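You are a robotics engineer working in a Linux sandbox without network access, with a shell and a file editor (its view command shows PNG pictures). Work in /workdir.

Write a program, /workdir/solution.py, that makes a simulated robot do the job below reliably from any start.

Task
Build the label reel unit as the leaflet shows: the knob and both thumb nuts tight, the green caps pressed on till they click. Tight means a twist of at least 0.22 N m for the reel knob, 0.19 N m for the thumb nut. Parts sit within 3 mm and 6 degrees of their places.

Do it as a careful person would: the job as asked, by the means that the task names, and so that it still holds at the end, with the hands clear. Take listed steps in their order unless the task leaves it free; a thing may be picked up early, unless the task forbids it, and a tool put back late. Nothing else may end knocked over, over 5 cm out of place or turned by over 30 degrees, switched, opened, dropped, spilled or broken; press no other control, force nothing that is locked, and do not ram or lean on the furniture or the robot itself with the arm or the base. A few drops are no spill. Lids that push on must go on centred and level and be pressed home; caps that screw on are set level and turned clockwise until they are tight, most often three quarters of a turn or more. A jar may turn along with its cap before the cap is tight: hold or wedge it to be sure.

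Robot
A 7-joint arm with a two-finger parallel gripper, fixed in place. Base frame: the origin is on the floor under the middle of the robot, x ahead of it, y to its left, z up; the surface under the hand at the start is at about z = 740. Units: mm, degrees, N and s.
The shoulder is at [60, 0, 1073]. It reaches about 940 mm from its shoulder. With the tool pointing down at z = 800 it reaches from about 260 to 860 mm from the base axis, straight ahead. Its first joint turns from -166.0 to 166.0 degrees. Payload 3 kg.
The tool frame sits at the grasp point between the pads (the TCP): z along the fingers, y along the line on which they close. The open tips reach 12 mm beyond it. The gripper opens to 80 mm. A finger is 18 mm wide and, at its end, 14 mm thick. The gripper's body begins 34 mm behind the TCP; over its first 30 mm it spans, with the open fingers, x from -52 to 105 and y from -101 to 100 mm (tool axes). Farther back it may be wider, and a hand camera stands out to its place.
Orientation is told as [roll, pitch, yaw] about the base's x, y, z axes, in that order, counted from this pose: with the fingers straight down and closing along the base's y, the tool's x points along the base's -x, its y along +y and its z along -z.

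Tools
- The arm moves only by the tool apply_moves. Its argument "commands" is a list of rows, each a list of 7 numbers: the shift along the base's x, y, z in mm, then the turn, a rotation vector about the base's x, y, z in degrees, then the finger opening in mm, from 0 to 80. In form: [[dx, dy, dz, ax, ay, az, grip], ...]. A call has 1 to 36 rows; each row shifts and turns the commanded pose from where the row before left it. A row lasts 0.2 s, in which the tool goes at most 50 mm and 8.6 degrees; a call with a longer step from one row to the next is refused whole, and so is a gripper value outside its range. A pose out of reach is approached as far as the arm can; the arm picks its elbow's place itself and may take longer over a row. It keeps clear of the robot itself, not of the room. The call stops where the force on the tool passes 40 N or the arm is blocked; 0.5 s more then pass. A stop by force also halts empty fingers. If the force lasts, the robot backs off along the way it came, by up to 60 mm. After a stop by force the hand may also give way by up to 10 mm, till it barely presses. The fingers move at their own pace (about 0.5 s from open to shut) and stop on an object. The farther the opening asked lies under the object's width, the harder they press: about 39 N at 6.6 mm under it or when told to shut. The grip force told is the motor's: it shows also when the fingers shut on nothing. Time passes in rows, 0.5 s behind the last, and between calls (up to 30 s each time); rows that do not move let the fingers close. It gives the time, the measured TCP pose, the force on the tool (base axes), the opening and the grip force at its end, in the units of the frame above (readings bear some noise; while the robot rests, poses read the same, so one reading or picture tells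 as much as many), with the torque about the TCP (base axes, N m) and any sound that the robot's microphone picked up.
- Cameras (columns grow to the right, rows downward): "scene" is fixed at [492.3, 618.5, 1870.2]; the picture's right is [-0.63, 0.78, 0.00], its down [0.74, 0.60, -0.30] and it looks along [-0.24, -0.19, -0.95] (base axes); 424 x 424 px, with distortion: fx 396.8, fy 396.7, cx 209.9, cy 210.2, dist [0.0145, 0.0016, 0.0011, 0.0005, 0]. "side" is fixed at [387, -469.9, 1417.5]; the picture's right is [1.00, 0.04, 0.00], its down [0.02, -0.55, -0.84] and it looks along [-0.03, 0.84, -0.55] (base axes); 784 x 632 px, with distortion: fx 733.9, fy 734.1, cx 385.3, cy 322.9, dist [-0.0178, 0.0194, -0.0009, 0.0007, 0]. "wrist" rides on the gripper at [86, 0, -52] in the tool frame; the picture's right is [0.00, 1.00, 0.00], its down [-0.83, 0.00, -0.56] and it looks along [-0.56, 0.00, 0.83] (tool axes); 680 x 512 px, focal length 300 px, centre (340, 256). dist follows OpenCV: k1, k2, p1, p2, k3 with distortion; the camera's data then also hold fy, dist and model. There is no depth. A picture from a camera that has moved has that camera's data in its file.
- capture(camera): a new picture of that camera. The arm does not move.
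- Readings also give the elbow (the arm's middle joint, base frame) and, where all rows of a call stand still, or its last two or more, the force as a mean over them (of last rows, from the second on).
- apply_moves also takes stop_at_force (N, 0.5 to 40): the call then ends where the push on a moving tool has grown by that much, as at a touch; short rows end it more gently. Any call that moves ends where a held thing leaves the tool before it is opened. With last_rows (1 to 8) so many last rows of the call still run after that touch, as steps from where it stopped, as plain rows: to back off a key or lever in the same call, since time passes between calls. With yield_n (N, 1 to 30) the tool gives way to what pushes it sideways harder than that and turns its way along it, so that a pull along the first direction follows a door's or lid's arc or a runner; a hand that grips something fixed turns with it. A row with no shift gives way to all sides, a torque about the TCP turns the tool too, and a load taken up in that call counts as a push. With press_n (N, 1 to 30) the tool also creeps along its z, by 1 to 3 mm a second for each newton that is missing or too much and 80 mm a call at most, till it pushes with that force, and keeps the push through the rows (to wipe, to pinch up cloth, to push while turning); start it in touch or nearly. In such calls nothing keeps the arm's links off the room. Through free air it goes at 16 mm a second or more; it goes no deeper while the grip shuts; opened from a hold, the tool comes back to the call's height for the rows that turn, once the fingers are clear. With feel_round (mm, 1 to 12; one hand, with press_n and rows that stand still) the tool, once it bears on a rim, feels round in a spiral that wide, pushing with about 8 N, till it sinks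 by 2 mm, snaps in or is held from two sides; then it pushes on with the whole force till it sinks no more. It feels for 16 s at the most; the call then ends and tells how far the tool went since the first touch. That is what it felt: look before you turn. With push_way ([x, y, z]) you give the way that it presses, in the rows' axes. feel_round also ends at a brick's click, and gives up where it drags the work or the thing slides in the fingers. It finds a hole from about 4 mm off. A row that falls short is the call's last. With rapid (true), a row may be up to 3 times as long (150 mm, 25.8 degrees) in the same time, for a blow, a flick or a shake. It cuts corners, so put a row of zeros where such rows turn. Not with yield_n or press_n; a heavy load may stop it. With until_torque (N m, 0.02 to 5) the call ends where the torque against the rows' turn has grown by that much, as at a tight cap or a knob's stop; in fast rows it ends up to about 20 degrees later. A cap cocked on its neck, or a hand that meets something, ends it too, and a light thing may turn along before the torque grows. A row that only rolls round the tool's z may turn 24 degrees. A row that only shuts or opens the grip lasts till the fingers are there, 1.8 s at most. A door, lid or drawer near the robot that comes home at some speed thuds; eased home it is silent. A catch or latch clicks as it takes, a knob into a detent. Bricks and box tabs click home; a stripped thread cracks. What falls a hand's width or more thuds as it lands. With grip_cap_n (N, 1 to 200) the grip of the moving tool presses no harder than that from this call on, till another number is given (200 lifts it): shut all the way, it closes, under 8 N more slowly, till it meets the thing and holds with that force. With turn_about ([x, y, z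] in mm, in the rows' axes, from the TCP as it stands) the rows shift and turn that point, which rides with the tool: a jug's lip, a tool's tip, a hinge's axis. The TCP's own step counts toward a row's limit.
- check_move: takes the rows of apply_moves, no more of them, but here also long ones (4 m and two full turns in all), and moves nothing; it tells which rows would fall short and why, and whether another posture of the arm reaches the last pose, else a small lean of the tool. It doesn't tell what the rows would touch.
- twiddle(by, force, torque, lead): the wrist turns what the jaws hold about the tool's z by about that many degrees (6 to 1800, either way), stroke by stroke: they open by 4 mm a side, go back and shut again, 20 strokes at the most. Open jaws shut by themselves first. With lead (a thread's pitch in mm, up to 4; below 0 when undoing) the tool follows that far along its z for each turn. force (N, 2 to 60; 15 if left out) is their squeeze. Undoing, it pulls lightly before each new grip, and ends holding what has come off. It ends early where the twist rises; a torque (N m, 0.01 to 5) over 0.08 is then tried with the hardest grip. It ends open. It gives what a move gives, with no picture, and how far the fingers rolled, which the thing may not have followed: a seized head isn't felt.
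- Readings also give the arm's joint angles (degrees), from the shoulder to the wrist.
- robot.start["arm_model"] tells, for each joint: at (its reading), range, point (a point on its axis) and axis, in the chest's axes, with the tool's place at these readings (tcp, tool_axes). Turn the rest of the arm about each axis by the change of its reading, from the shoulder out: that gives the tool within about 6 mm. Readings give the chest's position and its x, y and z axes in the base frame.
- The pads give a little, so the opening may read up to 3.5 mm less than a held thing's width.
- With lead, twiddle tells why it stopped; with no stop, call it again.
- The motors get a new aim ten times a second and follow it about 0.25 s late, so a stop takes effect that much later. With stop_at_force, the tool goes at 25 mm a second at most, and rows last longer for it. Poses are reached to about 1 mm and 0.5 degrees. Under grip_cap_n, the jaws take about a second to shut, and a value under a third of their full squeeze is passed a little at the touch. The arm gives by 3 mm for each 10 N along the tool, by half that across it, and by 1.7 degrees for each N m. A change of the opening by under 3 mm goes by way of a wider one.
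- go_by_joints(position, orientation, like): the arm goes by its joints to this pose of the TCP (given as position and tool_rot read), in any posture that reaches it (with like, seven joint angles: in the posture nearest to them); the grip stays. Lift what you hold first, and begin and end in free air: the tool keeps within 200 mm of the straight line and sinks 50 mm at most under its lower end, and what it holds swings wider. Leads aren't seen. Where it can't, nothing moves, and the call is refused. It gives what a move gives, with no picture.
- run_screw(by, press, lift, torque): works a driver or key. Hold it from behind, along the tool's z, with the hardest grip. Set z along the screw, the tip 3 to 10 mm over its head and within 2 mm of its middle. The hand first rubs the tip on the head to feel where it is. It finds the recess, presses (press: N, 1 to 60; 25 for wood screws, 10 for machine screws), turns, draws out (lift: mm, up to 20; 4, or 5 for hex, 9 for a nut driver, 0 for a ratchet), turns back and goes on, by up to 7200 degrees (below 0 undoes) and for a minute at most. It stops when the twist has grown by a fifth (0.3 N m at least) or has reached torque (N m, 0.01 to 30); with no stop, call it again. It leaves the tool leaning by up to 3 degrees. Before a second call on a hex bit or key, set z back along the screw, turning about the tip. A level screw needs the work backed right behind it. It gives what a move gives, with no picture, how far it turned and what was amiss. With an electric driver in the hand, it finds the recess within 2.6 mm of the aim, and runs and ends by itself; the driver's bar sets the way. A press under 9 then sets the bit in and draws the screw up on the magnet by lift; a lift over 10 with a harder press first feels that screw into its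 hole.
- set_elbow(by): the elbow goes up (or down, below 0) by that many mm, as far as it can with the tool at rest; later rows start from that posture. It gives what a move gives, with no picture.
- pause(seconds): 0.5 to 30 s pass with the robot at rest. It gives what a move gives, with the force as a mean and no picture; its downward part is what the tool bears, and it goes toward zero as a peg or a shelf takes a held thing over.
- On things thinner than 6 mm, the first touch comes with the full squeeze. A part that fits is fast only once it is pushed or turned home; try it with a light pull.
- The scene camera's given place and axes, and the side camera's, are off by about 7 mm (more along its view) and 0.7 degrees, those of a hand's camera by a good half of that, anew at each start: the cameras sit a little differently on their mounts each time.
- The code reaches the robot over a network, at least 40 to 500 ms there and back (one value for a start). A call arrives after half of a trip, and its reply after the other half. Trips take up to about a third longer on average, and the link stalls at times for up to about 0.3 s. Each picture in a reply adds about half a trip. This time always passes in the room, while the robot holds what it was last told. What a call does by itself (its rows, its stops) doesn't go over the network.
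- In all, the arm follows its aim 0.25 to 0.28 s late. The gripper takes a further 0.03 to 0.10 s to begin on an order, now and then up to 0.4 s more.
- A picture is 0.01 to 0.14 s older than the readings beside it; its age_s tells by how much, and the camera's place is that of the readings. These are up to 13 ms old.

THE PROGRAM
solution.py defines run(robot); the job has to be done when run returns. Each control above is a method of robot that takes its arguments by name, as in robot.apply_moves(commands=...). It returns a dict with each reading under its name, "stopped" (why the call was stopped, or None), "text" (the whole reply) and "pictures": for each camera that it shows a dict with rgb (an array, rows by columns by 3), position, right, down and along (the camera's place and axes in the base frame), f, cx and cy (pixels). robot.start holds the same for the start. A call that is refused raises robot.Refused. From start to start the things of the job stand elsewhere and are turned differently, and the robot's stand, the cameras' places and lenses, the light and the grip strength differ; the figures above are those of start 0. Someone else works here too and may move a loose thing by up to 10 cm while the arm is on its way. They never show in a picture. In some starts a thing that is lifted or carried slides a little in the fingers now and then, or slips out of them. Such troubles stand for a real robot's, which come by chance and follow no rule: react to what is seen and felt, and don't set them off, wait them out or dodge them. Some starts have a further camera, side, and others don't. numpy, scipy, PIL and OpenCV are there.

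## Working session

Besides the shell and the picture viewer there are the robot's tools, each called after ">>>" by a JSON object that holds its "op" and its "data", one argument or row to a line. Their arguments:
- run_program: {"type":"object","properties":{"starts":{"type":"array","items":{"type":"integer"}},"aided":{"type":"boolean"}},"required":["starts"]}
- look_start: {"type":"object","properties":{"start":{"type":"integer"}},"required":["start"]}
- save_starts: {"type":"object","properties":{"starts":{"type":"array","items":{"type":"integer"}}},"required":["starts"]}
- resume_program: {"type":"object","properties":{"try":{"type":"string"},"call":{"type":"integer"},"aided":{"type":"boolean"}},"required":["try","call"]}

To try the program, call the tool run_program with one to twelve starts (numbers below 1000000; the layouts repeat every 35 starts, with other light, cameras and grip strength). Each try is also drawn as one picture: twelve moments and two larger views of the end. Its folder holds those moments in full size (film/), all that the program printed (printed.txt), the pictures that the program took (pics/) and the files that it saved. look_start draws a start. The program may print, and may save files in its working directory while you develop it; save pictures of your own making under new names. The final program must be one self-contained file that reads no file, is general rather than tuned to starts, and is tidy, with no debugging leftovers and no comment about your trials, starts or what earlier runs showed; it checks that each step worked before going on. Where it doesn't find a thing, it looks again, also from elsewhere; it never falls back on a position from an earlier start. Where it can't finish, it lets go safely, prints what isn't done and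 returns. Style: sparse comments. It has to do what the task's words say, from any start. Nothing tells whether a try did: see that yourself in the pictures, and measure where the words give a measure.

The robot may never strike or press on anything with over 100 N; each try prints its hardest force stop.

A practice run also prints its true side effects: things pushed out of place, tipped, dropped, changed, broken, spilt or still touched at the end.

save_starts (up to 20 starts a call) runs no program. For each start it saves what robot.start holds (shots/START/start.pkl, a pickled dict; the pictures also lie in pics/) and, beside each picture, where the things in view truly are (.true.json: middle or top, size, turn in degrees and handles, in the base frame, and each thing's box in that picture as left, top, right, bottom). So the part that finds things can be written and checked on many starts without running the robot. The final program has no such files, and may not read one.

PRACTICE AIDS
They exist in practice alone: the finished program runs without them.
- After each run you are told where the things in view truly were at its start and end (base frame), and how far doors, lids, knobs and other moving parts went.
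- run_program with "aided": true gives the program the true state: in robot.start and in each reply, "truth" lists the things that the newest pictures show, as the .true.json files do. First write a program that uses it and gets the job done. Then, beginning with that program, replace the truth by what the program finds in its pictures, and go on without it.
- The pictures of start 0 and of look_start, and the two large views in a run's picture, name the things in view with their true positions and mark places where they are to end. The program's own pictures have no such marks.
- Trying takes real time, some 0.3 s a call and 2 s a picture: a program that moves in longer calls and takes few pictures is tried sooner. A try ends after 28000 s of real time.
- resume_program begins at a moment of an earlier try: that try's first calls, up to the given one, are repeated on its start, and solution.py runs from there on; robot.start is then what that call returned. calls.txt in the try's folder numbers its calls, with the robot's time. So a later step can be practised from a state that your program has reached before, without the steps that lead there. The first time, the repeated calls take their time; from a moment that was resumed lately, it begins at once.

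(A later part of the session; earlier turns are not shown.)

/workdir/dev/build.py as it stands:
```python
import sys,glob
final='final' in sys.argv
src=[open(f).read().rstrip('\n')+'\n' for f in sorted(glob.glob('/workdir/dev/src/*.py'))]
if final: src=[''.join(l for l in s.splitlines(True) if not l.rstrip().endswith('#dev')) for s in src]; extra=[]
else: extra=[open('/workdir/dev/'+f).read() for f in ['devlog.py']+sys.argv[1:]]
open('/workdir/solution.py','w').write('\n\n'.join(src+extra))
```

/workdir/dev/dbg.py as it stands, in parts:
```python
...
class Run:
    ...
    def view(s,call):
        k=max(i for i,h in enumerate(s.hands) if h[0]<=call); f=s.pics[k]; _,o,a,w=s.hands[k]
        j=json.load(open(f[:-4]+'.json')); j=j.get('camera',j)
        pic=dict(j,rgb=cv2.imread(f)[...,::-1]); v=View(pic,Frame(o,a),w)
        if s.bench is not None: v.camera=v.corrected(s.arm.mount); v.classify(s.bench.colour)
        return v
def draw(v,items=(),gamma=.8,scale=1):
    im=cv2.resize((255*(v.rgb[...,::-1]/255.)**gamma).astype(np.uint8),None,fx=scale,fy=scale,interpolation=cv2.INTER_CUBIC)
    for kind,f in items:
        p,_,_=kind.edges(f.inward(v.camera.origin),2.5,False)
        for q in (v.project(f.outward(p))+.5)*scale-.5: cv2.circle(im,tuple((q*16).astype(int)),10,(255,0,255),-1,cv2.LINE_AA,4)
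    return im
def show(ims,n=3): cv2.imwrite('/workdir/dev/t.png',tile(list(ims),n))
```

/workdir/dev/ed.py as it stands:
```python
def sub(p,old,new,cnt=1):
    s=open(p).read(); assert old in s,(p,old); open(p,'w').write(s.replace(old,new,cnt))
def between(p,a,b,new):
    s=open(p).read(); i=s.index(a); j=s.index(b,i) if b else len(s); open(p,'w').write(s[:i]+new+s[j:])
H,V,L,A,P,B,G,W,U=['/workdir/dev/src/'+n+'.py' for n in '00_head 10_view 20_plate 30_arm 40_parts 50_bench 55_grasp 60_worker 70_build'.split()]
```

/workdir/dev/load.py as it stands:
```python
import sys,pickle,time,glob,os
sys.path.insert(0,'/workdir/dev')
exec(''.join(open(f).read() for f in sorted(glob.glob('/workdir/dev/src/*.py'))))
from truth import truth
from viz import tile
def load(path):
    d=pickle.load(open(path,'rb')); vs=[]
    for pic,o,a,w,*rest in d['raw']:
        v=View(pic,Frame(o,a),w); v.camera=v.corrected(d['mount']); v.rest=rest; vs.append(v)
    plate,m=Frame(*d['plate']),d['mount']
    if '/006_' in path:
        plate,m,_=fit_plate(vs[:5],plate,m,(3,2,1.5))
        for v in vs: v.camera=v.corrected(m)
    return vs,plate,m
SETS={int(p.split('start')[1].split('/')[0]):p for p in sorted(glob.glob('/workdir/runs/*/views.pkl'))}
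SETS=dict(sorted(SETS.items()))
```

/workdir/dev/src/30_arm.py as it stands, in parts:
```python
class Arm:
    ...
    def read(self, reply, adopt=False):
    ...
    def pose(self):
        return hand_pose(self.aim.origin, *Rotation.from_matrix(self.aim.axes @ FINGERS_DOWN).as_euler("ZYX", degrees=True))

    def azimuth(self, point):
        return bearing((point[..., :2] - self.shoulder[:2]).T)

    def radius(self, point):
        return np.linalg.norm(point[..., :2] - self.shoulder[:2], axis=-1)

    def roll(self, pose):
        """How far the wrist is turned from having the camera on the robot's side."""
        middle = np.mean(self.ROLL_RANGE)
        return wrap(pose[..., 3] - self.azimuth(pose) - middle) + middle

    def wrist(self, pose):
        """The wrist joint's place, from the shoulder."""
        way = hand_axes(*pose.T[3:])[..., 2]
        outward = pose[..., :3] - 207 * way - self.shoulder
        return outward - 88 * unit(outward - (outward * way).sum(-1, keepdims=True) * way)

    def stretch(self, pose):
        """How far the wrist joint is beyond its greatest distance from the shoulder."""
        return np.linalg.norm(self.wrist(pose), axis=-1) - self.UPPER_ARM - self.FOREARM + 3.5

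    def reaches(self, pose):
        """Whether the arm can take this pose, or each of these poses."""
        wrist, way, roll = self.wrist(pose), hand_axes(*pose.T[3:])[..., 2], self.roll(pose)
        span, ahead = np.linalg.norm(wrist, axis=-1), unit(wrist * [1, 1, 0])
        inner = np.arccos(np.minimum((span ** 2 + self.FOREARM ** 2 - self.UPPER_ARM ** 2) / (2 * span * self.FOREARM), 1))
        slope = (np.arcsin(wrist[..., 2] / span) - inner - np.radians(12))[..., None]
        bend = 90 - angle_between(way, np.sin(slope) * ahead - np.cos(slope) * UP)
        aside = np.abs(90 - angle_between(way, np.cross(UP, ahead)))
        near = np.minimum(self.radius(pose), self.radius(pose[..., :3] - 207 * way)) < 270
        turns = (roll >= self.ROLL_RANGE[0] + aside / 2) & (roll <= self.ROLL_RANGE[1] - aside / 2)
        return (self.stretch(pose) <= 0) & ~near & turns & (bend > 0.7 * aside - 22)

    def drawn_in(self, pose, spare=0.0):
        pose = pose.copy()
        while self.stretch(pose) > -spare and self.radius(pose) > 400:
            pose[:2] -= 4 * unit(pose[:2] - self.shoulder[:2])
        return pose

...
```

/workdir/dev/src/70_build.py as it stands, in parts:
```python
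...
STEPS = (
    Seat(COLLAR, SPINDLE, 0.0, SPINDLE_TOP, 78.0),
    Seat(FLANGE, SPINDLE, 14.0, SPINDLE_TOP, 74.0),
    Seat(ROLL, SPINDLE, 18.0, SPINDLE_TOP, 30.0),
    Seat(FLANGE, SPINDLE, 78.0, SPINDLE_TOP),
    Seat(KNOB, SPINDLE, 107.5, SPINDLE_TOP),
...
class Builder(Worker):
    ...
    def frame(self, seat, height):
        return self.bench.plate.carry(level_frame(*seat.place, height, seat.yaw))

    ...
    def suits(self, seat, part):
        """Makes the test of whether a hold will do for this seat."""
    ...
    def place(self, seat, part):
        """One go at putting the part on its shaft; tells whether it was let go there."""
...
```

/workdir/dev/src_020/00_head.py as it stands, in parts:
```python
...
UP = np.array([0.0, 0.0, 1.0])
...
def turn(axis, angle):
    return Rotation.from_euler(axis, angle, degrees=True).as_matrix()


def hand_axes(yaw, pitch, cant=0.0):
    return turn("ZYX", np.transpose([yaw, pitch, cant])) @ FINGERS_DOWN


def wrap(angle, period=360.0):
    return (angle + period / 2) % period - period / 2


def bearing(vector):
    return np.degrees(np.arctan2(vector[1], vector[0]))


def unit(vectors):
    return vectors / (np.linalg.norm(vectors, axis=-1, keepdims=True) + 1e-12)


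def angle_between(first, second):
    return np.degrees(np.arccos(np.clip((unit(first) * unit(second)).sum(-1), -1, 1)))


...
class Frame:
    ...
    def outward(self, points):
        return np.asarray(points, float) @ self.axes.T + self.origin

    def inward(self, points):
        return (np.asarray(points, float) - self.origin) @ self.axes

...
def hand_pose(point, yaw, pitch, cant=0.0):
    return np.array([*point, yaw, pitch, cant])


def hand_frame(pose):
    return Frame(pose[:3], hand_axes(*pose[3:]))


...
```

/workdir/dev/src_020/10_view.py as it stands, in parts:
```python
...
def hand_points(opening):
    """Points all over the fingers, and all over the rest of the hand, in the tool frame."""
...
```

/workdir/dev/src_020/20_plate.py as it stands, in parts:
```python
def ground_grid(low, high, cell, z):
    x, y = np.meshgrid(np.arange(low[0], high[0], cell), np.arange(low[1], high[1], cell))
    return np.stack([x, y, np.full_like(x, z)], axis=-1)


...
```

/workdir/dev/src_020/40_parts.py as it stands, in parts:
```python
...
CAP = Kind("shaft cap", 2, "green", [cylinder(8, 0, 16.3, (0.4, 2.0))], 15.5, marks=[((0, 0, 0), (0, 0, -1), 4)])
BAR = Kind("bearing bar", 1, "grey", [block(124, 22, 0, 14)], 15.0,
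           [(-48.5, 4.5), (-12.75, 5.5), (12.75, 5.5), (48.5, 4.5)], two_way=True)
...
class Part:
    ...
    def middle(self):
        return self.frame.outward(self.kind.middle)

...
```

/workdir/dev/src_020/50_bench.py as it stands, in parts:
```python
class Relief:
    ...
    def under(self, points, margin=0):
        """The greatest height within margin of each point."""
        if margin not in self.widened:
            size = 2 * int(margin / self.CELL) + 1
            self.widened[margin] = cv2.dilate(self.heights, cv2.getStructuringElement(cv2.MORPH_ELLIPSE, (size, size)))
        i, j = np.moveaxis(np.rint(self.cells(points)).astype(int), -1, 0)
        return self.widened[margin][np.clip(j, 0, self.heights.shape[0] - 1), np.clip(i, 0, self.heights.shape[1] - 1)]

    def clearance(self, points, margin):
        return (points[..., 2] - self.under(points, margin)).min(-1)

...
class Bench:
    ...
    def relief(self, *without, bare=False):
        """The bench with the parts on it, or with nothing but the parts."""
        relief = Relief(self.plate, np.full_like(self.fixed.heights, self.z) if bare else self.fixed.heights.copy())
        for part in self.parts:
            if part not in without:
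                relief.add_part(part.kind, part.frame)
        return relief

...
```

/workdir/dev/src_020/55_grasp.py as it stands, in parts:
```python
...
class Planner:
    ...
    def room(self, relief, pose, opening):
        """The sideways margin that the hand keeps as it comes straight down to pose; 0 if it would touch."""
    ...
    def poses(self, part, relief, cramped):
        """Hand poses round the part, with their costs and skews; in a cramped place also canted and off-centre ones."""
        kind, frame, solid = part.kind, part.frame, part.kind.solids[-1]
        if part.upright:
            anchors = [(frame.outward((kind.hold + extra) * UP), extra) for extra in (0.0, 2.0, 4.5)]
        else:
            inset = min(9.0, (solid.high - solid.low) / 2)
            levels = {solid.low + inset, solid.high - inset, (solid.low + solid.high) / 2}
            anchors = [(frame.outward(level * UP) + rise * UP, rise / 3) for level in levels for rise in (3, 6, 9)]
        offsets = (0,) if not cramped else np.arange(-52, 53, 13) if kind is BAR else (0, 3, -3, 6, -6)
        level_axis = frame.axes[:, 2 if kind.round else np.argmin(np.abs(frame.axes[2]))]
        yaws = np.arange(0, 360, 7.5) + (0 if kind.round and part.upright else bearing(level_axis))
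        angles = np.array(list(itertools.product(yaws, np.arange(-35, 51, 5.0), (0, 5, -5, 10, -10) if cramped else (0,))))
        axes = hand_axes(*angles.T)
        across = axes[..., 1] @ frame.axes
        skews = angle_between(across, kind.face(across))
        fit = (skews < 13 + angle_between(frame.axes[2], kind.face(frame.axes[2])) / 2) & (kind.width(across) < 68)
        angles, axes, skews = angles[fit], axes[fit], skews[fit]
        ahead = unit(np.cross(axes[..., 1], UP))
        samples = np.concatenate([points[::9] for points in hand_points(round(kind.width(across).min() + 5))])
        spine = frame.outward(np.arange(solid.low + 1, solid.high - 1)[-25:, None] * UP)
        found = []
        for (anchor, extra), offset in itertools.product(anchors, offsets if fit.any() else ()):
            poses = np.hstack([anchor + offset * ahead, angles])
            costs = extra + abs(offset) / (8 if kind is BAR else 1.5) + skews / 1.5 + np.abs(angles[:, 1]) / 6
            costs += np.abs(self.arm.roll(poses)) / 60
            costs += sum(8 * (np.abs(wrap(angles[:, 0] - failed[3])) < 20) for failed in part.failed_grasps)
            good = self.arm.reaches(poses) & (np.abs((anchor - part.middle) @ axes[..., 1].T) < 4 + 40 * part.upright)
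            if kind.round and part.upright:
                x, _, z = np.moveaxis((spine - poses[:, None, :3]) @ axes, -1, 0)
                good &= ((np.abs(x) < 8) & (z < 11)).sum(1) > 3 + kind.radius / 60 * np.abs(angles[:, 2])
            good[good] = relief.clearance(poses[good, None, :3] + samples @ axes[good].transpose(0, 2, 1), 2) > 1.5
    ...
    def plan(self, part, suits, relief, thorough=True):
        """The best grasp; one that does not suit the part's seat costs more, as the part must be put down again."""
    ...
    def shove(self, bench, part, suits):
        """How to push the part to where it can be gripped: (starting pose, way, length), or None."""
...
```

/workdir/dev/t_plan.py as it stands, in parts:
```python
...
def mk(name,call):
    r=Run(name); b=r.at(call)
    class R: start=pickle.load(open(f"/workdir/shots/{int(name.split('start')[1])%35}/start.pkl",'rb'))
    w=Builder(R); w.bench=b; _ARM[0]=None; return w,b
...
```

View /workdir/dev/t.png

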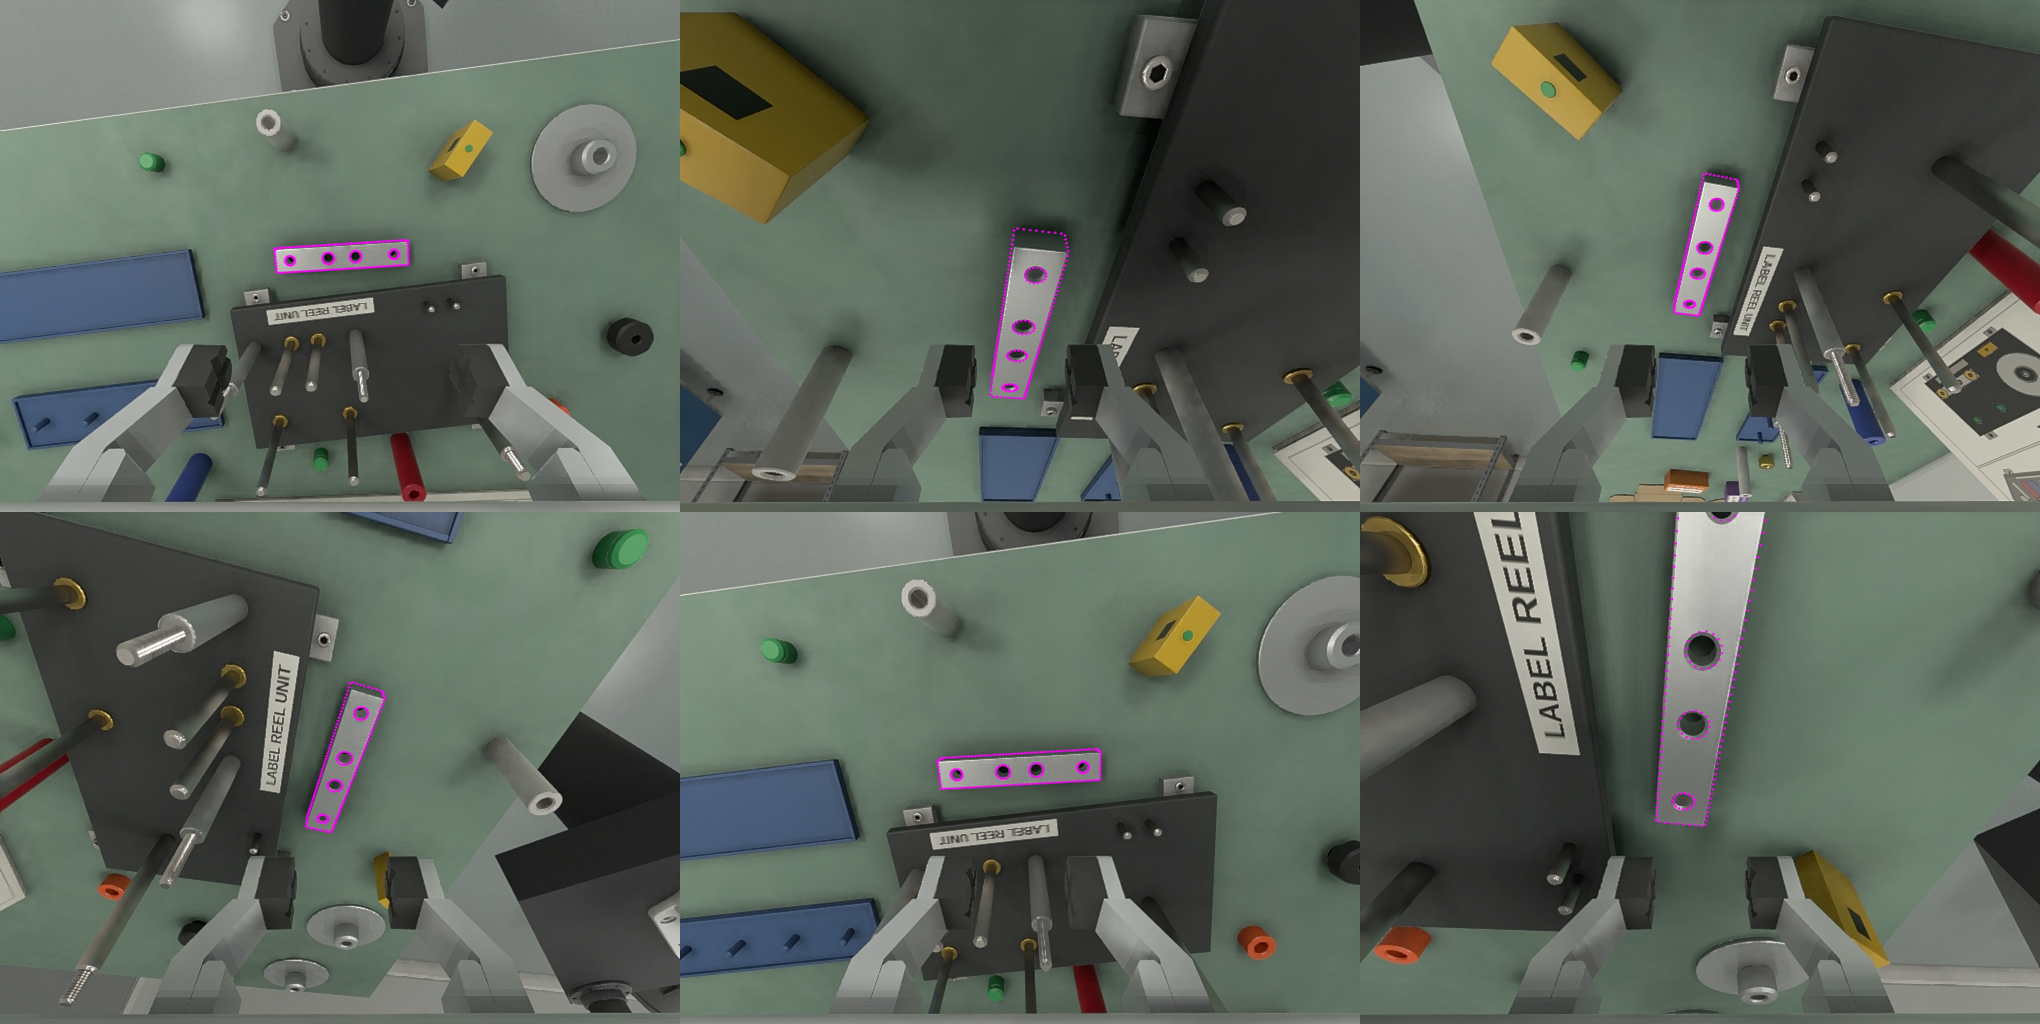

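```bash
cd /workdir; cat dev/t_plan.py | head -20; cat > /tmp/e4.py <<'EOF'
exec(open('/workdir/dev/ed.py').read())
sub(G,"ahead = unit(np.cross(axes[..., 1], UP))","ahead = unit(np.cross(axes[..., 1], UP)) if kind.round else frame.axes[:, 0] * [1, 1, 0]")
sub(G,"poses = np.hstack([anchor + offset * ahead, angles])","poses = np.hstack([anchor + offset * ahead + 0 * angles, angles])")
EOF
python3 /tmp/e4.py; cat > /tmp/v.py <<'EOF'
exec(open('/workdir/dev/dbg.py').read())
r=Run('022_start30'); b=r.bench; cap=[p for p in b.parts if p.kind is CAP and p.middle[0]>800][0]
q=b.plate.inward(cap.middle); print(q, b.plate.inward([60,0,740]))
g=ground_grid((q[0]-80,q[1]-100),(q[0]+30,q[1]+100),10.,0.)
h=b.fixed.under(b.plate.outward(g))-b.z
print(g[0,:,0].round()); 
for row,y in list(zip(h,g[:,0,1]))[::-1]: print(round(y),row.round().astype(int))
show([draw(r.view(c),[(CAP,cap.frame)]) for c in (378,382,386,28,31,34)],3)
EOF
python3 /tmp/v.py
```

```text
exec(open('/workdir/dev/dbg.py').read())
import pickle
def mk(name,call):
    r=Run(name); b=r.at(call)
    class R: start=pickle.load(open(f"/workdir/shots/{int(name.split('start')[1])%35}/start.pkl",'rb'))
    w=Builder(R); w.bench=b; _ARM[0]=None; return w,b
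if __name__=='__main__':
  for c in (37,352):
   w,b=mk('015_start4',c); seat=STEPS[12]; part=w.choose(seat); t=time.time()
   print(w.planner.plan(part,w.suits(seat,part),b.relief(part)),time.time()-t)
   print(b.plate.inward(part.middle)); s=w.planner.shove(b,part,w.suits(seat,part)); print(s and (b.plate.inward(s[0][:3]),s[0][3]-b.plate.yaw,s[0][4],s[1]@b.plate.axes,s[2]),time.time()-t)
  w,b=mk('015_start1',37)
  for seat in STEPS:
    part=w.choose(seat); t=time.time(); kind=seat.kind; su=w.suits(seat,part); g=w.planner.plan(part,su,b.relief(part)); out=f'{kind.name:16} {g.cost:.1f} {time.time()-t:.1f}s'
    for lean,h in ((90,'x'),(90,'y'),(180,'x'),(38,'x')):
        if h=='y' and kind is not SENSOR or lean==38 and kind not in (KNOB,NUT) or lean==180 and kind.two_way or kind is FLANGE: continue
        p=Part(kind,kind.resting(b.plate.outward([-20,-170,-20]),turn('z',30)@turn(h,lean))); t=time.time(); rel=b.relief(*b.parts)
        g=w.planner.plan(p,su,rel)
        if g.pose is None: out+=f' | {lean} none'; continue
        held=in_hand(p,hand_frame(g.pose)); c,pi,hh=landing(kind,held); ax=hand_axes(0,pi)
[231.88 244.84 -11.85] [ -37.43 -571.36  -20.79]
[152. 162. 172. 182. 192. 202. 212. 222. 232. 242. 252. 262.]
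335 [253 253 252 252 251   0   0   0   0   0   0   0]
325 [236 235 235 234 234   0   0   0   0   0   0   0]
315 [218 218 218 217 217   0   0   0   0   0   0   0]
305 [201 201 200 200 199   0   0   0   0   0   0   0]
295 [184 183 183 182 182   0   0   0   0   0   0   0]
285 [167 166 166 165 165   0   0   0   0   0   0   0]
275 [149 149 148 148 147   0   0   0   0   0   0   0]
265 [132 131 131 131 130 130   0   0   0   0   0   0]
255 [115 114 114 113 113 112   0   0   0   0   0   0]
245 [97 97 96 96 95 95  0  0  0  0  0  0]
235 [80 79 79 79 78 78  0  0  0  0  0  0]
225 [63 62 62 61 61 60  0  0  0  0  0  0]
215 [45 45 44 44 44 43  0  0  0  0  0  0]
205 [28 28 27 27 26 26  0  0  0  0  0  0]
195 [11 10 10  9  9  8  0  0  0  0  0  0]
185 [0 0 0 0 0 0 0 0 0 0 0 0]
175 [0 0 0 0 0 0 0 0 0 0 0 0]
165 [0 0 0 0 0 0 0 0 0 0 0 0]
155 [0 0 0 0 0 0 0 0 0 0 0 0]
145 [0 0 0 0 0 0 0 0 0 0 0 0]
```

View /workdir/dev/t.png

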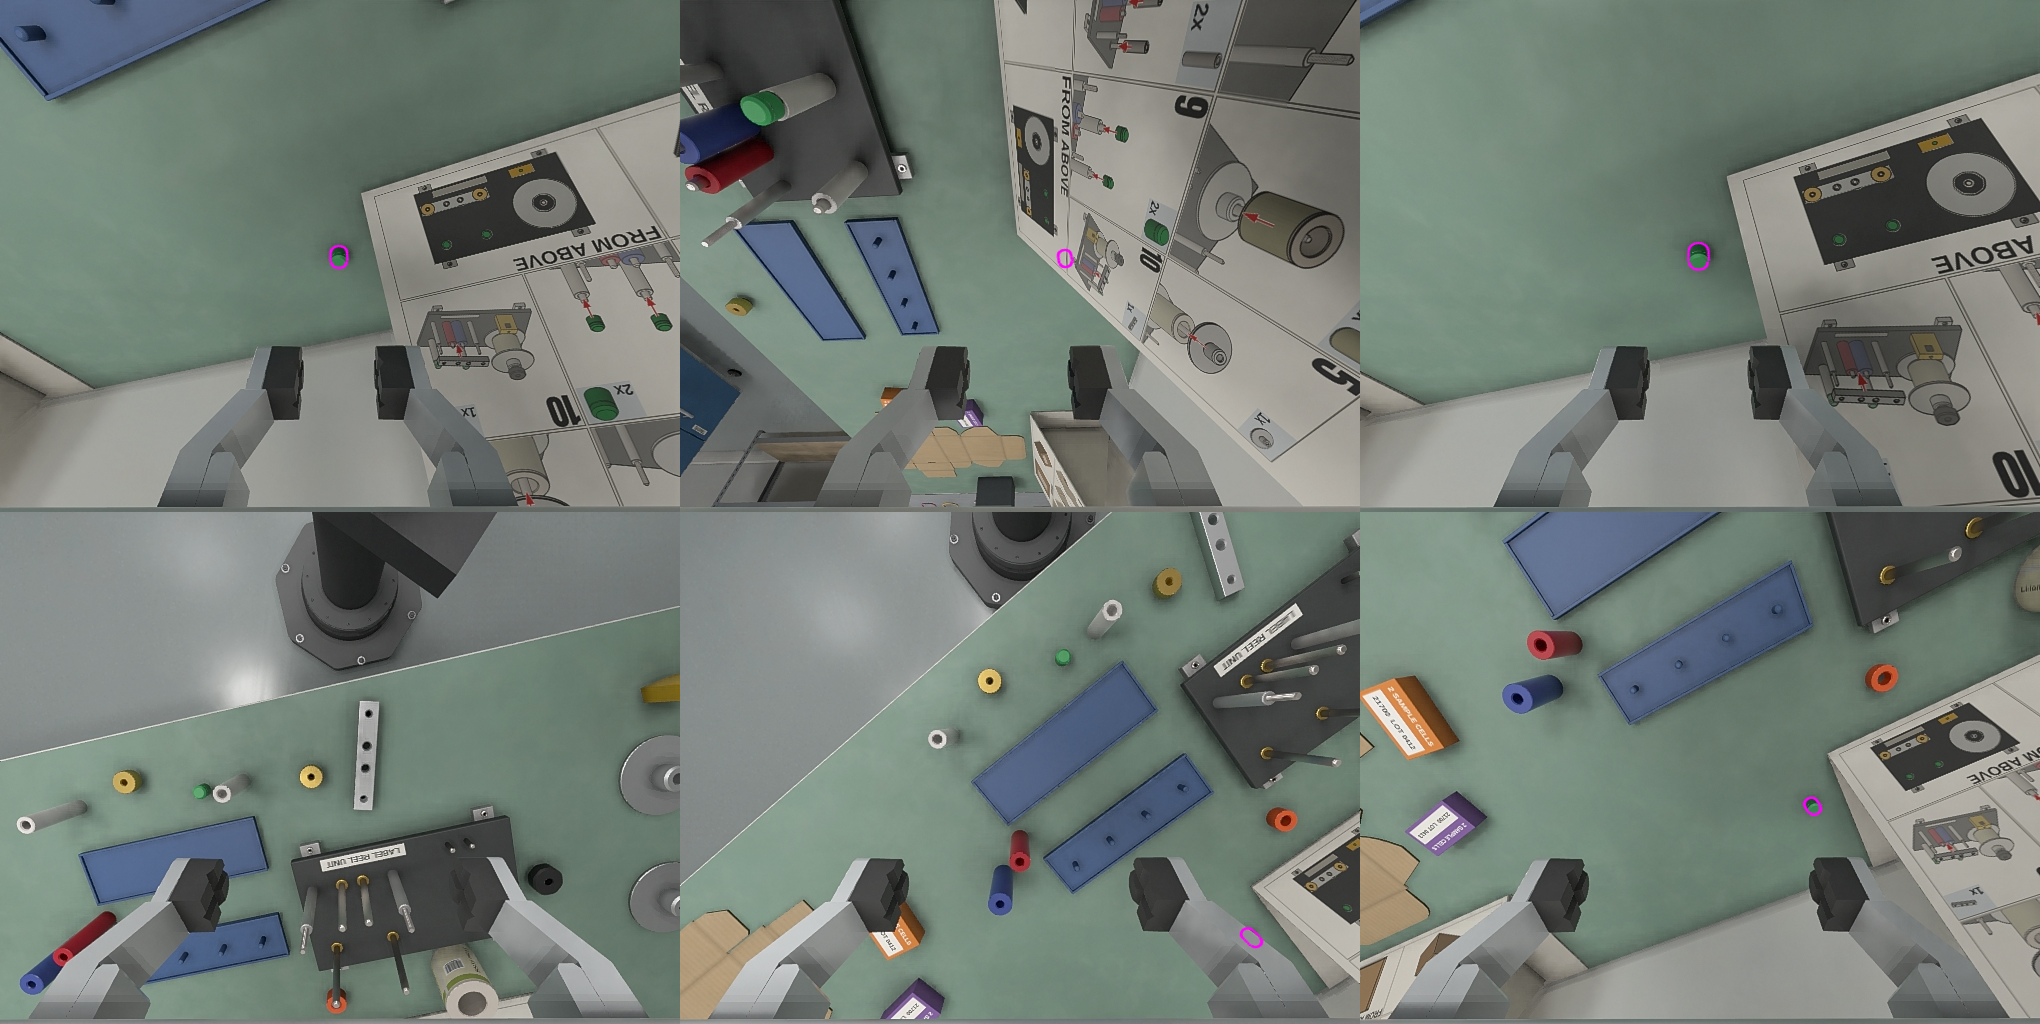

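```bash
cd /workdir; cat > /tmp/v.py <<'EOF'
exec(open('/workdir/dev/t_plan.py').read().split("if __name__")[0])
w,b=mk('022_start30',37); cap=[p for p in b.parts if p.kind is CAP and p.middle[0]>800][0]; rel=b.relief(cap); arm=w.arm
az=arm.azimuth(cap.middle); print(az,arm.radius(cap.middle),arm.shoulder)
angles=np.array(list(itertools.product(az+np.arange(-180,180,2.5),np.arange(-50,56,2.5),np.arange(-20,21,2.5)))); axes=hand_axes(*angles.T)
ahead=unit(np.cross(axes[...,1],UP)); res=[]
for off in (0,4,-4,8,-8):
  for h in (15.5,17.5,19.5):
    poses=np.hstack([cap.frame.outward(h*UP)+off*ahead,angles]); st=arm.stretch(poses); k=np.where(st<25)[0]
    f,bd=hand_points(22)
    for ks in np.array_split(k,20):
        ok=rel.clearance(poses[ks,None,:3]+f[::3]@axes[ks].transpose(0,2,1),2)>1.0; ks=ks[ok]
        if not len(ks): continue
        cl=rel.clearance(poses[ks,None,:3]+bd@axes[ks].transpose(0,2,1),3); 
        for i in ks[cl>2]: res.append((round(st[i],1),off,h,round(wrap(angles[i,0]-az)),*angles[i,1:],w.planner.room(rel,poses[i],22) if st[i]<6 else -1,bool(arm.reaches(poses[i]))))
res.sort()
for r in res[:25]: print(r)
for c in (0,5,10): print(c,[r for r in res if abs(r[5])<=c][:3])
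EOF
python3 /tmp/v.py 2>&1 | sed 's/np.float64//g'
```

```text
26.715872312522052 859.573653029773 [  59.9    0.  1072.9]
((-19.1), 8, 19.5, -118, (47.5), (17.5), 0, False)
((-17.6), 8, 19.5, -122, (50.0), (12.5), 0, False)
((-17.4), 8, 19.5, -138, (52.5), (0.0), 0, False)
((-16.7), 8, 19.5, -125, (50.0), (10.0), 0, False)
((-16.6), 8, 19.5, -150, (50.0), (-10.0), 0, False)
((-16.2), 8, 19.5, -125, (47.5), (10.0), 0, False)
((-16.1), 8, 19.5, -115, (47.5), (17.5), 0, False)
((-16.0), 8, 19.5, -152, (50.0), (-12.5), 0, False)
((-15.8), 8, 19.5, -128, (50.0), (7.5), 0, False)
((-15.5), 8, 19.5, -140, (50.0), (-2.5), 0, False)
((-15.1), 8, 19.5, -118, (47.5), (15.0), 0, False)
((-15.0), 8, 17.5, -140, (50.0), (-2.5), 0, False)
((-14.9), 8, 19.5, -130, (50.0), (5.0), 0, False)
((-14.7), 8, 19.5, -142, (50.0), (-5.0), 0, False)
((-14.3), 8, 19.5, -120, (50.0), (12.5), 0, False)
((-13.9), 8, 19.5, -145, (50.0), (-7.5), 0, False)
((-13.9), 8, 19.5, -135, (52.5), (0.0), 0, False)
((-13.9), 8, 19.5, -132, (50.0), (2.5), 0, False)
((-13.6), 8, 19.5, -155, (47.5), (-15.0), 0, False)
((-13.4), 8, 17.5, -132, (50.0), (2.5), 0, False)
((-13.4), 8, 19.5, -122, (50.0), (10.0), 2, False)
((-13.3), 8, 19.5, -142, (47.5), (-5.0), 0, False)
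((-13.1), 8, 19.5, -148, (50.0), (-10.0), 0, False)
((-13.0), 8, 19.5, -135, (50.0), (0.0), 0, False)
((-12.9), 8, 19.5, -122, (47.5), (10.0), 2, False)
0 [((-17.4), 8, 19.5, -138, (52.5), (0.0), 0, False), ((-13.9), 8, 19.5, -135, (52.5), (0.0), 0, False), ((-13.0), 8, 19.5, -135, (50.0), (0.0), 0, False)]
5 [((-17.4), 8, 19.5, -138, (52.5), (0.0), 0, False), ((-15.5), 8, 19.5, -140, (50.0), (-2.5), 0, False), ((-15.0), 8, 17.5, -140, (50.0), (-2.5), 0, False)]
10 [((-17.4), 8, 19.5, -138, (52.5), (0.0), 0, False), ((-16.7), 8, 19.5, -125, (50.0), (10.0), 0, False), ((-16.6), 8, 19.5, -150, (50.0), (-10.0), 0, False)]
```

```bash
cd /workdir; cat >> /tmp/v.py <<'EOF'
print('---- camera below'); 
for r in [r for r in res if abs(r[3])<90][:8]: print(r)
print('---- camera above, by roll')
for ro in range(-180,-110,5): print([r for r in res if abs(wrap(r[3]-ro))<2 and r[6]!=0][:1])
print(pickle.load(open("/workdir/shots/30/start.pkl",'rb'))['arm_model'])
EOF
sed -i 's/^for r in res\[:25\].*//; s/^for c in (0,5,10).*//' /tmp/v.py; python3 /tmp/v.py 2>&1 | sed 's/np.float64//g'
```

```text
26.715872312522052 859.573653029773 [  59.9    0.  1072.9]
---- camera below
((12.3), -8, 19.5, 58, (-30.0), (-2.5), -1, False)
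((12.7), -8, 17.5, 58, (-30.0), (-2.5), -1, False)
((14.7), -8, 19.5, 50, (-30.0), (2.5), -1, False)
((15.1), -8, 17.5, 50, (-30.0), (2.5), -1, False)
((15.2), -8, 19.5, 55, (-30.0), (0.0), -1, False)
((15.6), -8, 17.5, 55, (-30.0), (0.0), -1, False)
((15.6), -8, 19.5, 60, (-30.0), (-2.5), -1, False)
((16.0), -8, 17.5, 60, (-30.0), (-2.5), -1, False)
---- camera above, by roll
[]
[]
[]
[]
[]
[]
[]
[((-9.4), 8, 19.5, -145, (50.0), (-10.0), 2, False)]
[((-11.1), 8, 19.5, -140, (50.0), (-5.0), 2, False)]
[((-8.2), 8, 19.5, -135, (50.0), (-2.5), 2, False)]
[((-10.3), 8, 19.5, -130, (50.0), (2.5), 2, False)]
[((-12.4), 8, 19.5, -125, (50.0), (7.5), 2, False)]
[((-9.7), 8, 19.5, -120, (50.0), (10.0), 2, False)]
[((-1.3), 8, 19.5, -115, (47.5), (10.0), 2, False)]
{'at': [48.99, -18.82, 0.23, 135.78, 0.08, 63.03, 49.17], 'range': [[-164.0, 164.0], [-99.0, 99.0], [-164.0, 164.0], [6.0, 174.0], [-164.0, 164.0], [-33.0, 179.0], [-209.0, 119.0]], 'point': [[60.0, 0.0, 0.0], [60.0, 0.0, 0.0], [-6.9, -76.9, 299.1], [44.1, -17.8, 325.7], [292.2, 269.6, 225.2], [292.2, 269.6, 225.2], [349.8, 336.2, 118.2]], 'axis': [[0.0, 0.0, 1.0], [-0.7546, 0.6562, 0.0], [-0.2117, -0.2434, 0.9465], [-0.7571, 0.6533, -0.0013], [0.5827, 0.6745, -0.4534], [-0.7567, 0.6538, 0.0], [0.0002, 0.0001, -1.0]], 'slides': [False, False, False, False, False, False, False], 'tcp': [349.8, 336.2, 18.2], 'tool_axes': [[-1.0, 0.0, -0.0002], [0.0, 1.0, 0.0001], [0.0002, 0.0001, -1.0]]}
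```

```bash
cd /workdir; cat > dev/ik.py <<'EOF'
def make_fk(start):
    m=start['arm_model']; P=np.array(m['point'])+start['chest position']; Ax=unit(np.array(m['axis'])); at=np.array(m['at']); T=np.array(m['tcp'])+start['chest position']; R0=np.array(m['tool_axes'])
    def fk(q):
        p,R=T.copy(),R0.copy()
        for i in range(6,-1,-1):
            r=Rotation.from_rotvec(Ax[i]*(q[i]-at[i]),degrees=True).as_matrix(); p=P[i]+r@(p-P[i]); R=r@R
        return p,R
    return fk,np.array(m['range'])
def ik(fk,rng,frame,q0):
    def res(q):
        p,R=fk(q); return np.r_[p-frame.origin,5*Rotation.from_matrix(R@frame.axes.T).as_rotvec(degrees=True),0.002*q[2]]
    s=least_squares(res,np.clip(q0,rng[:,0]+1,rng[:,1]-1),bounds=(rng[:,0],rng[:,1])); return s.x,np.linalg.norm(s.fun[:6])
EOF
cat >> /tmp/v.py <<'EOF'
exec(open('/workdir/dev/ik.py').read())
fk,rng=make_fk(pickle.load(open("/workdir/shots/30/start.pkl",'rb')))
for ro in range(-145,-110,5):
  for r in [r for r in res if abs(wrap(r[3]-ro))<2 and r[6]!=0][:2]:
    a=np.array([az+r[3],r[4],r[5]]); A_=hand_axes(*a); f=Frame(cap.frame.outward(r[2]*UP)+r[1]*unit(np.cross(A_[:,1],UP)),A_)
    print(r[:6],[(q.round().tolist(),round(e,1)) for q,e in (ik(fk,rng,f,np.array([az,70,0,35,j5,45,j7])) for j5,j7 in ((50,100),(50,-200)))])
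EOF
sed -i "s/^for r in \[r for r in res if abs(r\[3\])<90.*//; s/^for ro in range(-180.*//; s/^print(pickle.*//" /tmp/v.py; python3 /tmp/v.py 2>&1 | sed 's/np.float64//g'
```

```text
26.715872312522052 859.573653029773 [  59.9    0.  1072.9]
---- camera below
---- camera above, by roll
((-9.4), 8, 19.5, -145, (50.0), (-10.0)) [([22.0, 80.0, 0.0, 44.0, 67.0, 42.0, 89.0], (0.0)), ([-16.0, 99.0, 72.0, 64.0, -64.0, 26.0, -209.0], (51.2))]
((-7.7), 8, 19.5, -145, (47.5), (-10.0)) [([22.0, 80.0, 0.0, 43.0, 62.0, 43.0, 93.0], (0.0)), ([-15.0, 99.0, 72.0, 63.0, -64.0, 29.0, -209.0], (46.9))]
((-11.1), 8, 19.5, -140, (50.0), (-5.0)) [([22.0, 79.0, 0.0, 45.0, 67.0, 41.0, 85.0], (0.0)), ([-16.0, 99.0, 71.0, 65.0, -67.0, 25.0, -209.0], (52.1))]
((-6.2), 8, 19.5, -140, (50.0), (-7.5)) [([21.0, 81.0, 0.0, 41.0, 65.0, 44.0, 88.0], (0.0)), ([-17.0, 99.0, 72.0, 66.0, -67.0, 27.0, -209.0], (60.6))]
((-8.2), 8, 19.5, -135, (50.0), (-2.5)) [([22.0, 80.0, 0.0, 43.0, 65.0, 43.0, 84.0], (0.0)), ([-17.0, 99.0, 72.0, 66.0, -70.0, 26.0, -209.0], (61.9))]
((-7.0), 8, 19.5, -135, (47.5), (-2.5)) [([22.0, 81.0, 0.0, 42.0, 61.0, 43.0, 87.0], (0.0)), ([-16.0, 99.0, 72.0, 65.0, -71.0, 29.0, -209.0], (57.8))]
((-10.3), 8, 19.5, -130, (50.0), (2.5)) [([22.0, 79.0, 0.0, 45.0, 66.0, 41.0, 79.0], (0.0)), ([-17.0, 99.0, 71.0, 67.0, -73.0, 24.0, -209.0], (63.4))]
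((-5.3), 8, 19.5, -130, (50.0), (0.0)) [([21.0, 82.0, 0.0, 40.0, 63.0, 45.0, 82.0], (0.0)), ([-18.0, 99.0, 72.0, 68.0, -73.0, 26.0, -209.0], (72.0))]
((-12.4), 8, 19.5, -125, (50.0), (7.5)) [([22.0, 79.0, 0.0, 46.0, 68.0, 39.0, 75.0], (0.0)), ([-17.0, 99.0, 70.0, 67.0, -76.0, 22.0, -209.0], (65.2))]
((-11.7), 8, 19.5, -125, (47.5), (7.5)) [([23.0, 79.0, -0.0, 46.0, 64.0, 39.0, 78.0], (0.0)), ([-17.0, 99.0, 71.0, 66.0, -77.0, 25.0, -209.0], (61.5))]
((-9.7), 8, 19.5, -120, (50.0), (10.0)) [([22.0, 80.0, 0.0, 44.0, 67.0, 41.0, 72.0], (0.0)), ([-18.0, 99.0, 70.0, 69.0, -79.0, 22.0, -209.0], (75.8))]
((-4.5), 8, 19.5, -120, (50.0), (7.5)) [([21.0, 82.0, 0.0, 39.0, 64.0, 45.0, 76.0], (0.0)), ([-18.0, 99.0, 71.0, 70.0, -79.0, 24.0, -209.0], (84.4))]
((-1.3), 8, 19.5, -115, (47.5), (10.0)) [([21.0, 84.0, 0.0, 36.0, 59.0, 47.0, 76.0], (0.0)), ([-19.0, 99.0, 72.0, 70.0, -83.0, 26.0, -209.0], (91.7))]
((-1.3), 8, 19.5, -115, (50.0), (10.0)) [([21.0, 85.0, 0.0, 35.0, 62.0, 48.0, 74.0], (0.0)), ([-19.0, 99.0, 71.0, 71.0, -81.0, 23.0, -209.0], (95.4))]
```

```bash
cd /workdir; cat > /tmp/e5.py <<'EOF'
exec(open('/workdir/dev/ed.py').read())
between(A,'    def roll(self, pose):','    def wrist(self','''    def roll(self, pose):
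        """How far the hand is turned from having the camera on the robot's side, within the last joint's range."""
        middle = np.mean(self.ROLL_RANGE) - self.posture(pose)[2]
        return wrap(pose[..., 3] - self.azimuth(pose) - middle) + middle

''')
between(A,'    def reaches(self, pose):','    def drawn_in(','''    def posture(self, pose):
        """The wrist's bend in the arm's plane and out of it, and what a clear bend adds to the last joint's turn."""
        wrist, axes = self.wrist(pose), hand_axes(*pose.T[3:])
        span, ahead, way = np.linalg.norm(wrist, axis=-1), unit(wrist * [1, 1, 0]), axes[..., 2]
        inner = np.arccos(np.minimum((span ** 2 + self.FOREARM ** 2 - self.UPPER_ARM ** 2) / (2 * span * self.FOREARM), 1))
        slope = (np.arcsin(wrist[..., 2] / span) - inner - np.radians(12))[..., None]
        bend = 90 - angle_between(way, np.sin(slope) * ahead - np.cos(slope) * UP)
        aside = np.abs(90 - angle_between(way, np.cross(UP, ahead)))
        hinge = np.cross(np.cos(slope) * ahead + np.sin(slope) * UP, way)
        last = -bearing([(hinge * axes[..., 1]).sum(-1), (hinge * axes[..., 0]).sum(-1)])
        return bend, aside, wrap(last - pose[..., 3] + self.azimuth(pose)) * (bend > 10)

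    def reaches(self, pose):
        """Whether the arm can take this pose, or each of these poses."""
        bend, aside, added = self.posture(pose)
        near = np.minimum(self.radius(pose), self.radius(pose[..., :3] - 207 * hand_axes(*pose.T[3:])[..., 2])) < 270
        turns = np.abs(self.roll(pose) + added - np.mean(self.ROLL_RANGE)) <= np.ptp(self.ROLL_RANGE) / 2 - aside / 2 * (bend <= 10)
        return (self.stretch(pose) <= 0) & ~near & turns & (bend > 0.7 * aside - 22)

''')
sub(G,"(0, 3, -3, 6, -6)\n        level_axis","(0, 3.5, -3.5, 7, -7)\n        level_axis")
EOF
python3 /tmp/e5.py; cat > /tmp/v.py <<'EOF'
exec(open('/workdir/dev/t_plan.py').read().split("if __name__")[0]); exec(open('/workdir/dev/ik.py').read())
w,b=mk('022_start30',37); arm=w.arm
fk,rng=make_fk(pickle.load(open("/workdir/shots/30/start.pkl",'rb'))); rng[6]=[-400,400]
g=np.random.default_rng(0); n=0
while n<24:
    az=30; r=g.uniform(350,860); pose=hand_pose([60+r*np.cos(np.radians(az)),r*np.sin(np.radians(az)),760],az+g.uniform(-180,180),g.uniform(-35,50),g.uniform(-10,10))
    if arm.stretch(pose)>0: continue
    n+=1; be,asd,add=arm.posture(pose); ro=arm.roll(pose)
    q,e=ik(fk,rng,hand_frame(pose),np.array([az,40,0,90,0,40,-ro])); print(round(r),pose[4:].round(),'roll',round(ro),'bend',round(be),round(asd),'est',round(-ro-add),q.round()[[2,4,5,6]],round(e,1),arm.reaches(pose))
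cap=[p for p in b.parts if p.kind is CAP and p.middle[0]>800][0]; t=time.time()
gr=w.planner.plan(cap,any_hold,b.relief(cap)); print(gr,time.time()-t); 
if gr.pose is not None: print(arm.roll(gr.pose),arm.stretch(gr.pose),arm.posture(gr.pose),hand_frame(gr.pose).inward(cap.middle))
EOF
python3 /tmp/v.py 2>&1 | sed 's/np.float64//g'
```

```text
675 [-32. -10.] roll -83 bend 44 31 est 119 [ -0. -37.  60. 116.] 0.0 False
765 [17.  5.] roll 149 bend 32 13 est -127 [  -0.  -23.   35. -129.] 0.0 True
627 [ 34. -10.] roll 157 bend -24 4 est -157 [  -0.   14.  -24. -170.] 0.0 False
787 [27. -6.] roll -168 bend 14 13 est 126 [  0.  37.  20. 134.] 0.0 False
790 [-10.  -2.] roll 15 bend 41 1 est -16 [  0.   2.  41. -16.] 0.0 True
364 [22.  3.] roll 225 bend -26 14 est -225 [   0.  124.   14. -342.] 0.0 False
664 [50. 10.] roll -42 bend 57 32 est 28 [ 0. 33. 99. 29.] 0.0 True
700 [24. -2.] roll 54 bend 58 19 est -37 [ -0. -21.  65. -39.] 0.0 True
419 [10. -4.] roll 80 bend 6 10 est -80 [  0. -51.  13. -34.] 0.0 True
598 [44. -3.] roll 140 bend -25 27 est -140 [  -0. -115.   28.  -30.] 0.0 False
641 [16. -3.] roll -64 bend 48 12 est 49 [ 0. 16. 50. 50.] 0.0 True
550 [-16.   2.] roll 141 bend 43 7 est -152 [   0.   11.   44. -151.] 0.0 True
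393 [32. -5.] roll 120 bend -22 27 est -120 [  -0. -110.   27.  -12.] 0.0 False
580 [-15.  -9.] roll 107 bend 19 18 est -150 [   0.   40.   27. -143.] 0.0 True
556 [-27.   2.] roll 251 bend 34 25 est -212 [  -0.  -37.   45. -216.] 0.0 False
502 [-18.   9.] roll 62 bend 18 20 est -116 [   0.   46.   28. -108.] 0.0 True
536 [18.  9.] roll 218 bend -11 5 est -218 [   0.  -49.  -10. -177.] 0.0 False
575 [ 7. -1.] roll 164 bend 13 1 est -161 [  -0.   -3.   13. -161.] 0.0 True
666 [46. -1.] roll 178 bend -34 0 est -178 [  -2.   -0.  -33. -177.] 3.9 False
736 [10.  6.] roll -1 bend 65 6 est -3 [ 0.  6. 66. -3.] 0.0 True
561 [25.  9.] roll 84 bend 40 22 est -50 [ -0. -31.  49. -53.] 0.0 True
409 [44.  9.] roll 82 bend 36 33 est -23 [ -0. -45.  56. -28.] 0.0 True
358 [48.  9.] roll 131 bend -13 48 est -131 [ -0. -99.  48. -15.] 0.0 False
426 [41.  6.] roll 170 bend -53 11 est -170 [  -0. -152.   31.  -16.] 0.0 False
Grasp(cost=(34.189504547412156), pose=array([825.9 , 379.67, 758.29, 255.  ,  50.  ,   0.  ]), opening=(24.01367819582073)) 1.9938087463378906
-131.36568936029306 -6.942757489919984 ((14.377857141868773), (38.58961867820688), (55.15879343772491)) [-2.66  0.   11.37]
```

```bash
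cd /workdir; cat > /tmp/e6.py <<'EOF'
exec(open('/workdir/dev/ed.py').read())
between(G,"            back = ((part.middle - skin) @ way).max()","        for length, angle in","""            back = ((part.middle - skin) @ way).max() + 10 * (part.middle[2] > floor + 13)
            for aside, pitch, turned in itertools.product((0, 3, -3, 6, -6), sorted(np.arange(-30, 31, 2.5), key=abs), (90, -90, 0, 180)):
                places = [part.middle - (back + gap) * way + aside * np.cross(UP, way) for gap in (22, 13)]
                poses = (hand_pose([*place[:2], floor + 18 + abs(pitch) / 10], angle + turned, pitch) for place in places)
                pushes[angle] += itertools.islice((pose for pose in poses if self.room(crowded, pose, 0) and self.arm.reaches(pose)), 1)
""")
EOF
python3 /tmp/e6.py; cat > /tmp/v.py <<'EOF'
exec(open('/workdir/dev/t_plan.py').read().split("if __name__")[0])
for call in (37,520):
    w,b=mk('022_start32',call); arm=w.arm; bar=[p for p in b.parts if p.kind is BAR][0]; t=time.time(); su=w.suits(STEPS[12],bar)
    gr=w.planner.plan(bar,any_hold,b.relief(bar)); print(gr,time.time()-t)
    if gr.pose is not None: print(bar.frame.inward(gr.pose[:3]),wrap(gr.pose[3]-bar.frame.yaw,180),w.planner.room(b.relief(bar),gr.pose,gr.opening))
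    s=w.planner.shove(b,bar,su); print(s and (b.plate.inward(s[0][:3]),s[0][3]-b.plate.yaw,s[0][4],s[1]@b.plate.axes,s[2]),time.time()-t)
EOF
python3 /tmp/v.py 2>&1 | sed 's/np.float64//g'; (python3 dev/t_all.py $(seq 0 17) > /tmp/a1.txt & python3 dev/t_all.py $(seq 18 34) > /tmp/a2.txt; wait; cat /tmp/a1.txt /tmp/a2.txt)
```

```text
Grasp(cost=(22.421017140734563), pose=array([409.01, 305.57, 760.08, 131.45,  25.  ,   0.  ]), opening=(30.00003819782403)) 3.2809865474700928
[26.   0.  19.5] 0.0 4
(array([ 102.56, -115.52,   -1.83]), (86.37731311540087), (2.5), array([-1.  ,  0.06,  0.  ]), 35) 6.2473742961883545
Grasp(cost=inf, pose=None, opening=None) 0.6974053382873535
None 3.869295835494995
0 0 0 0 1 0 0 0 5 0 0 0 0 10 0 0 6s
1 1 0 0 0 0 0 3 4 0 4 0 5 1 0 0 6s
2 7 0 0 0 0 0 0 13*label sensor 0 1 22*shaft cap 84*shaft cap 1 0 1 16s
3 0 0 5 0 0 10 0 11 0 4 0 0 0 0 19 21s
4 0 0 0 0 0 13 3 4 0 3 0 13*shaft cap NONE:bearing bar 0 29*thumb nut 16s
5 0 0 0 0 1 2 1 18*label sensor 0 5 1 0 3 0 25*thumb nut 14s
6 2 0 0 0 0 0 0 18*label sensor 0 0 0 18*shaft cap 1 13 18 20s
7 7 0 0 0 18*reel knob 0 0 3 1 0 0 2 1 0 0 15s
8 1 0 0 0 0 0 0 17*label sensor 1 1 0 0 1 0 18*thumb nut 15s
9 15 0 0 0 0 0 1 5 0 0 2 14*shaft cap 1 28 28*thumb nut 33s
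10 0 0 0 0 0 0 0 3 0 0 0 2 5 0 0 9s
11 18 0 0 0 0 0 0 14*label sensor 0 0 0 38*shaft cap 1 0 0 25s
12 7 0 0 0 1 0 0 3 0 1 0 0 1 0 5 10s
13 2 0 0 0 1 0 0 4 0 4 0 0 1 0 32*thumb nut 16s
14 0 0 0 1 23*reel knob 0 0 3 0 4 0 16*shaft cap 1 0 0 10s
15 0 0 0 0 0 12 0 17*label sensor 0 2 0 0 0 0 0 8s
16 0 0 1 0 0 0 0 8 0 10 0 NONE:shaft cap 20 0 28 16s
17 0 0 0 0 0 1 0 3 0 0 0 28*shaft cap 1 4 34*thumb nut 19s
18 5 0 0 0 0 0 0 21 0 0 0 3 1 0 0 13s
19 13 0 0 0 3 0 1 4 1 26 0 0 0 0 3 11s
20 10 0 0 0 1 0 8 4 0 1 0 0 0 0 5 7s
21 2 0 2 0 0 0 1 5 0 2 0 13 1 0 0 6s
22 1 0 2 0 0 0 2 4 0 2 0 0 11 0 0 6s
23 2 0 1 0 0 1 0 3 0 0 3 18*shaft cap 0 0 22*thumb nut 20s
24 1 0 0 0 19 0 0 3 0 0 23*shaft cap 27*shaft cap 6 0 0 21s
25 0 0 1 6 3 0 1 4 0 0 0 19*shaft cap 1 0 2 15s
26 0 0 0 0 0 0 0 6 0 1 0 0 0 0 5 10s
27 6 0 1 0 19 0 2 3 0 0 0 0 34 0 0 20s
28 2 0 0 0 17*reel knob 0 0 4 0 2 0 2 NONE:bearing bar 0 14*thumb nut 17s
29 0 0 0 0 1 0 0 3 0 0 0 0 1 0 20*thumb nut 21s
30 0 0 0 0 23*reel knob 0 0 3 0 0 0 49*shaft cap 0 0 0 25s
31 1 0 0 1 0 0 0 12 0 2 0 5 0 3 17 17s
32 0 0 0 0 0 1 0 3 0 0 0 5 NONE:bearing bar 1 13*thumb nut 12s
33 1 0 0 0 0 0 0 4 0 0 0 13 NONE:bearing bar 0 0 7s
34 0 0 0 0 0 0 0 19*label sensor 0 2 0 22*shaft cap 1 0 2 17s
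```

```bash
cd /workdir; python3 dev/build.py; python3 -c "import solution"
```

```text
(no output)
```

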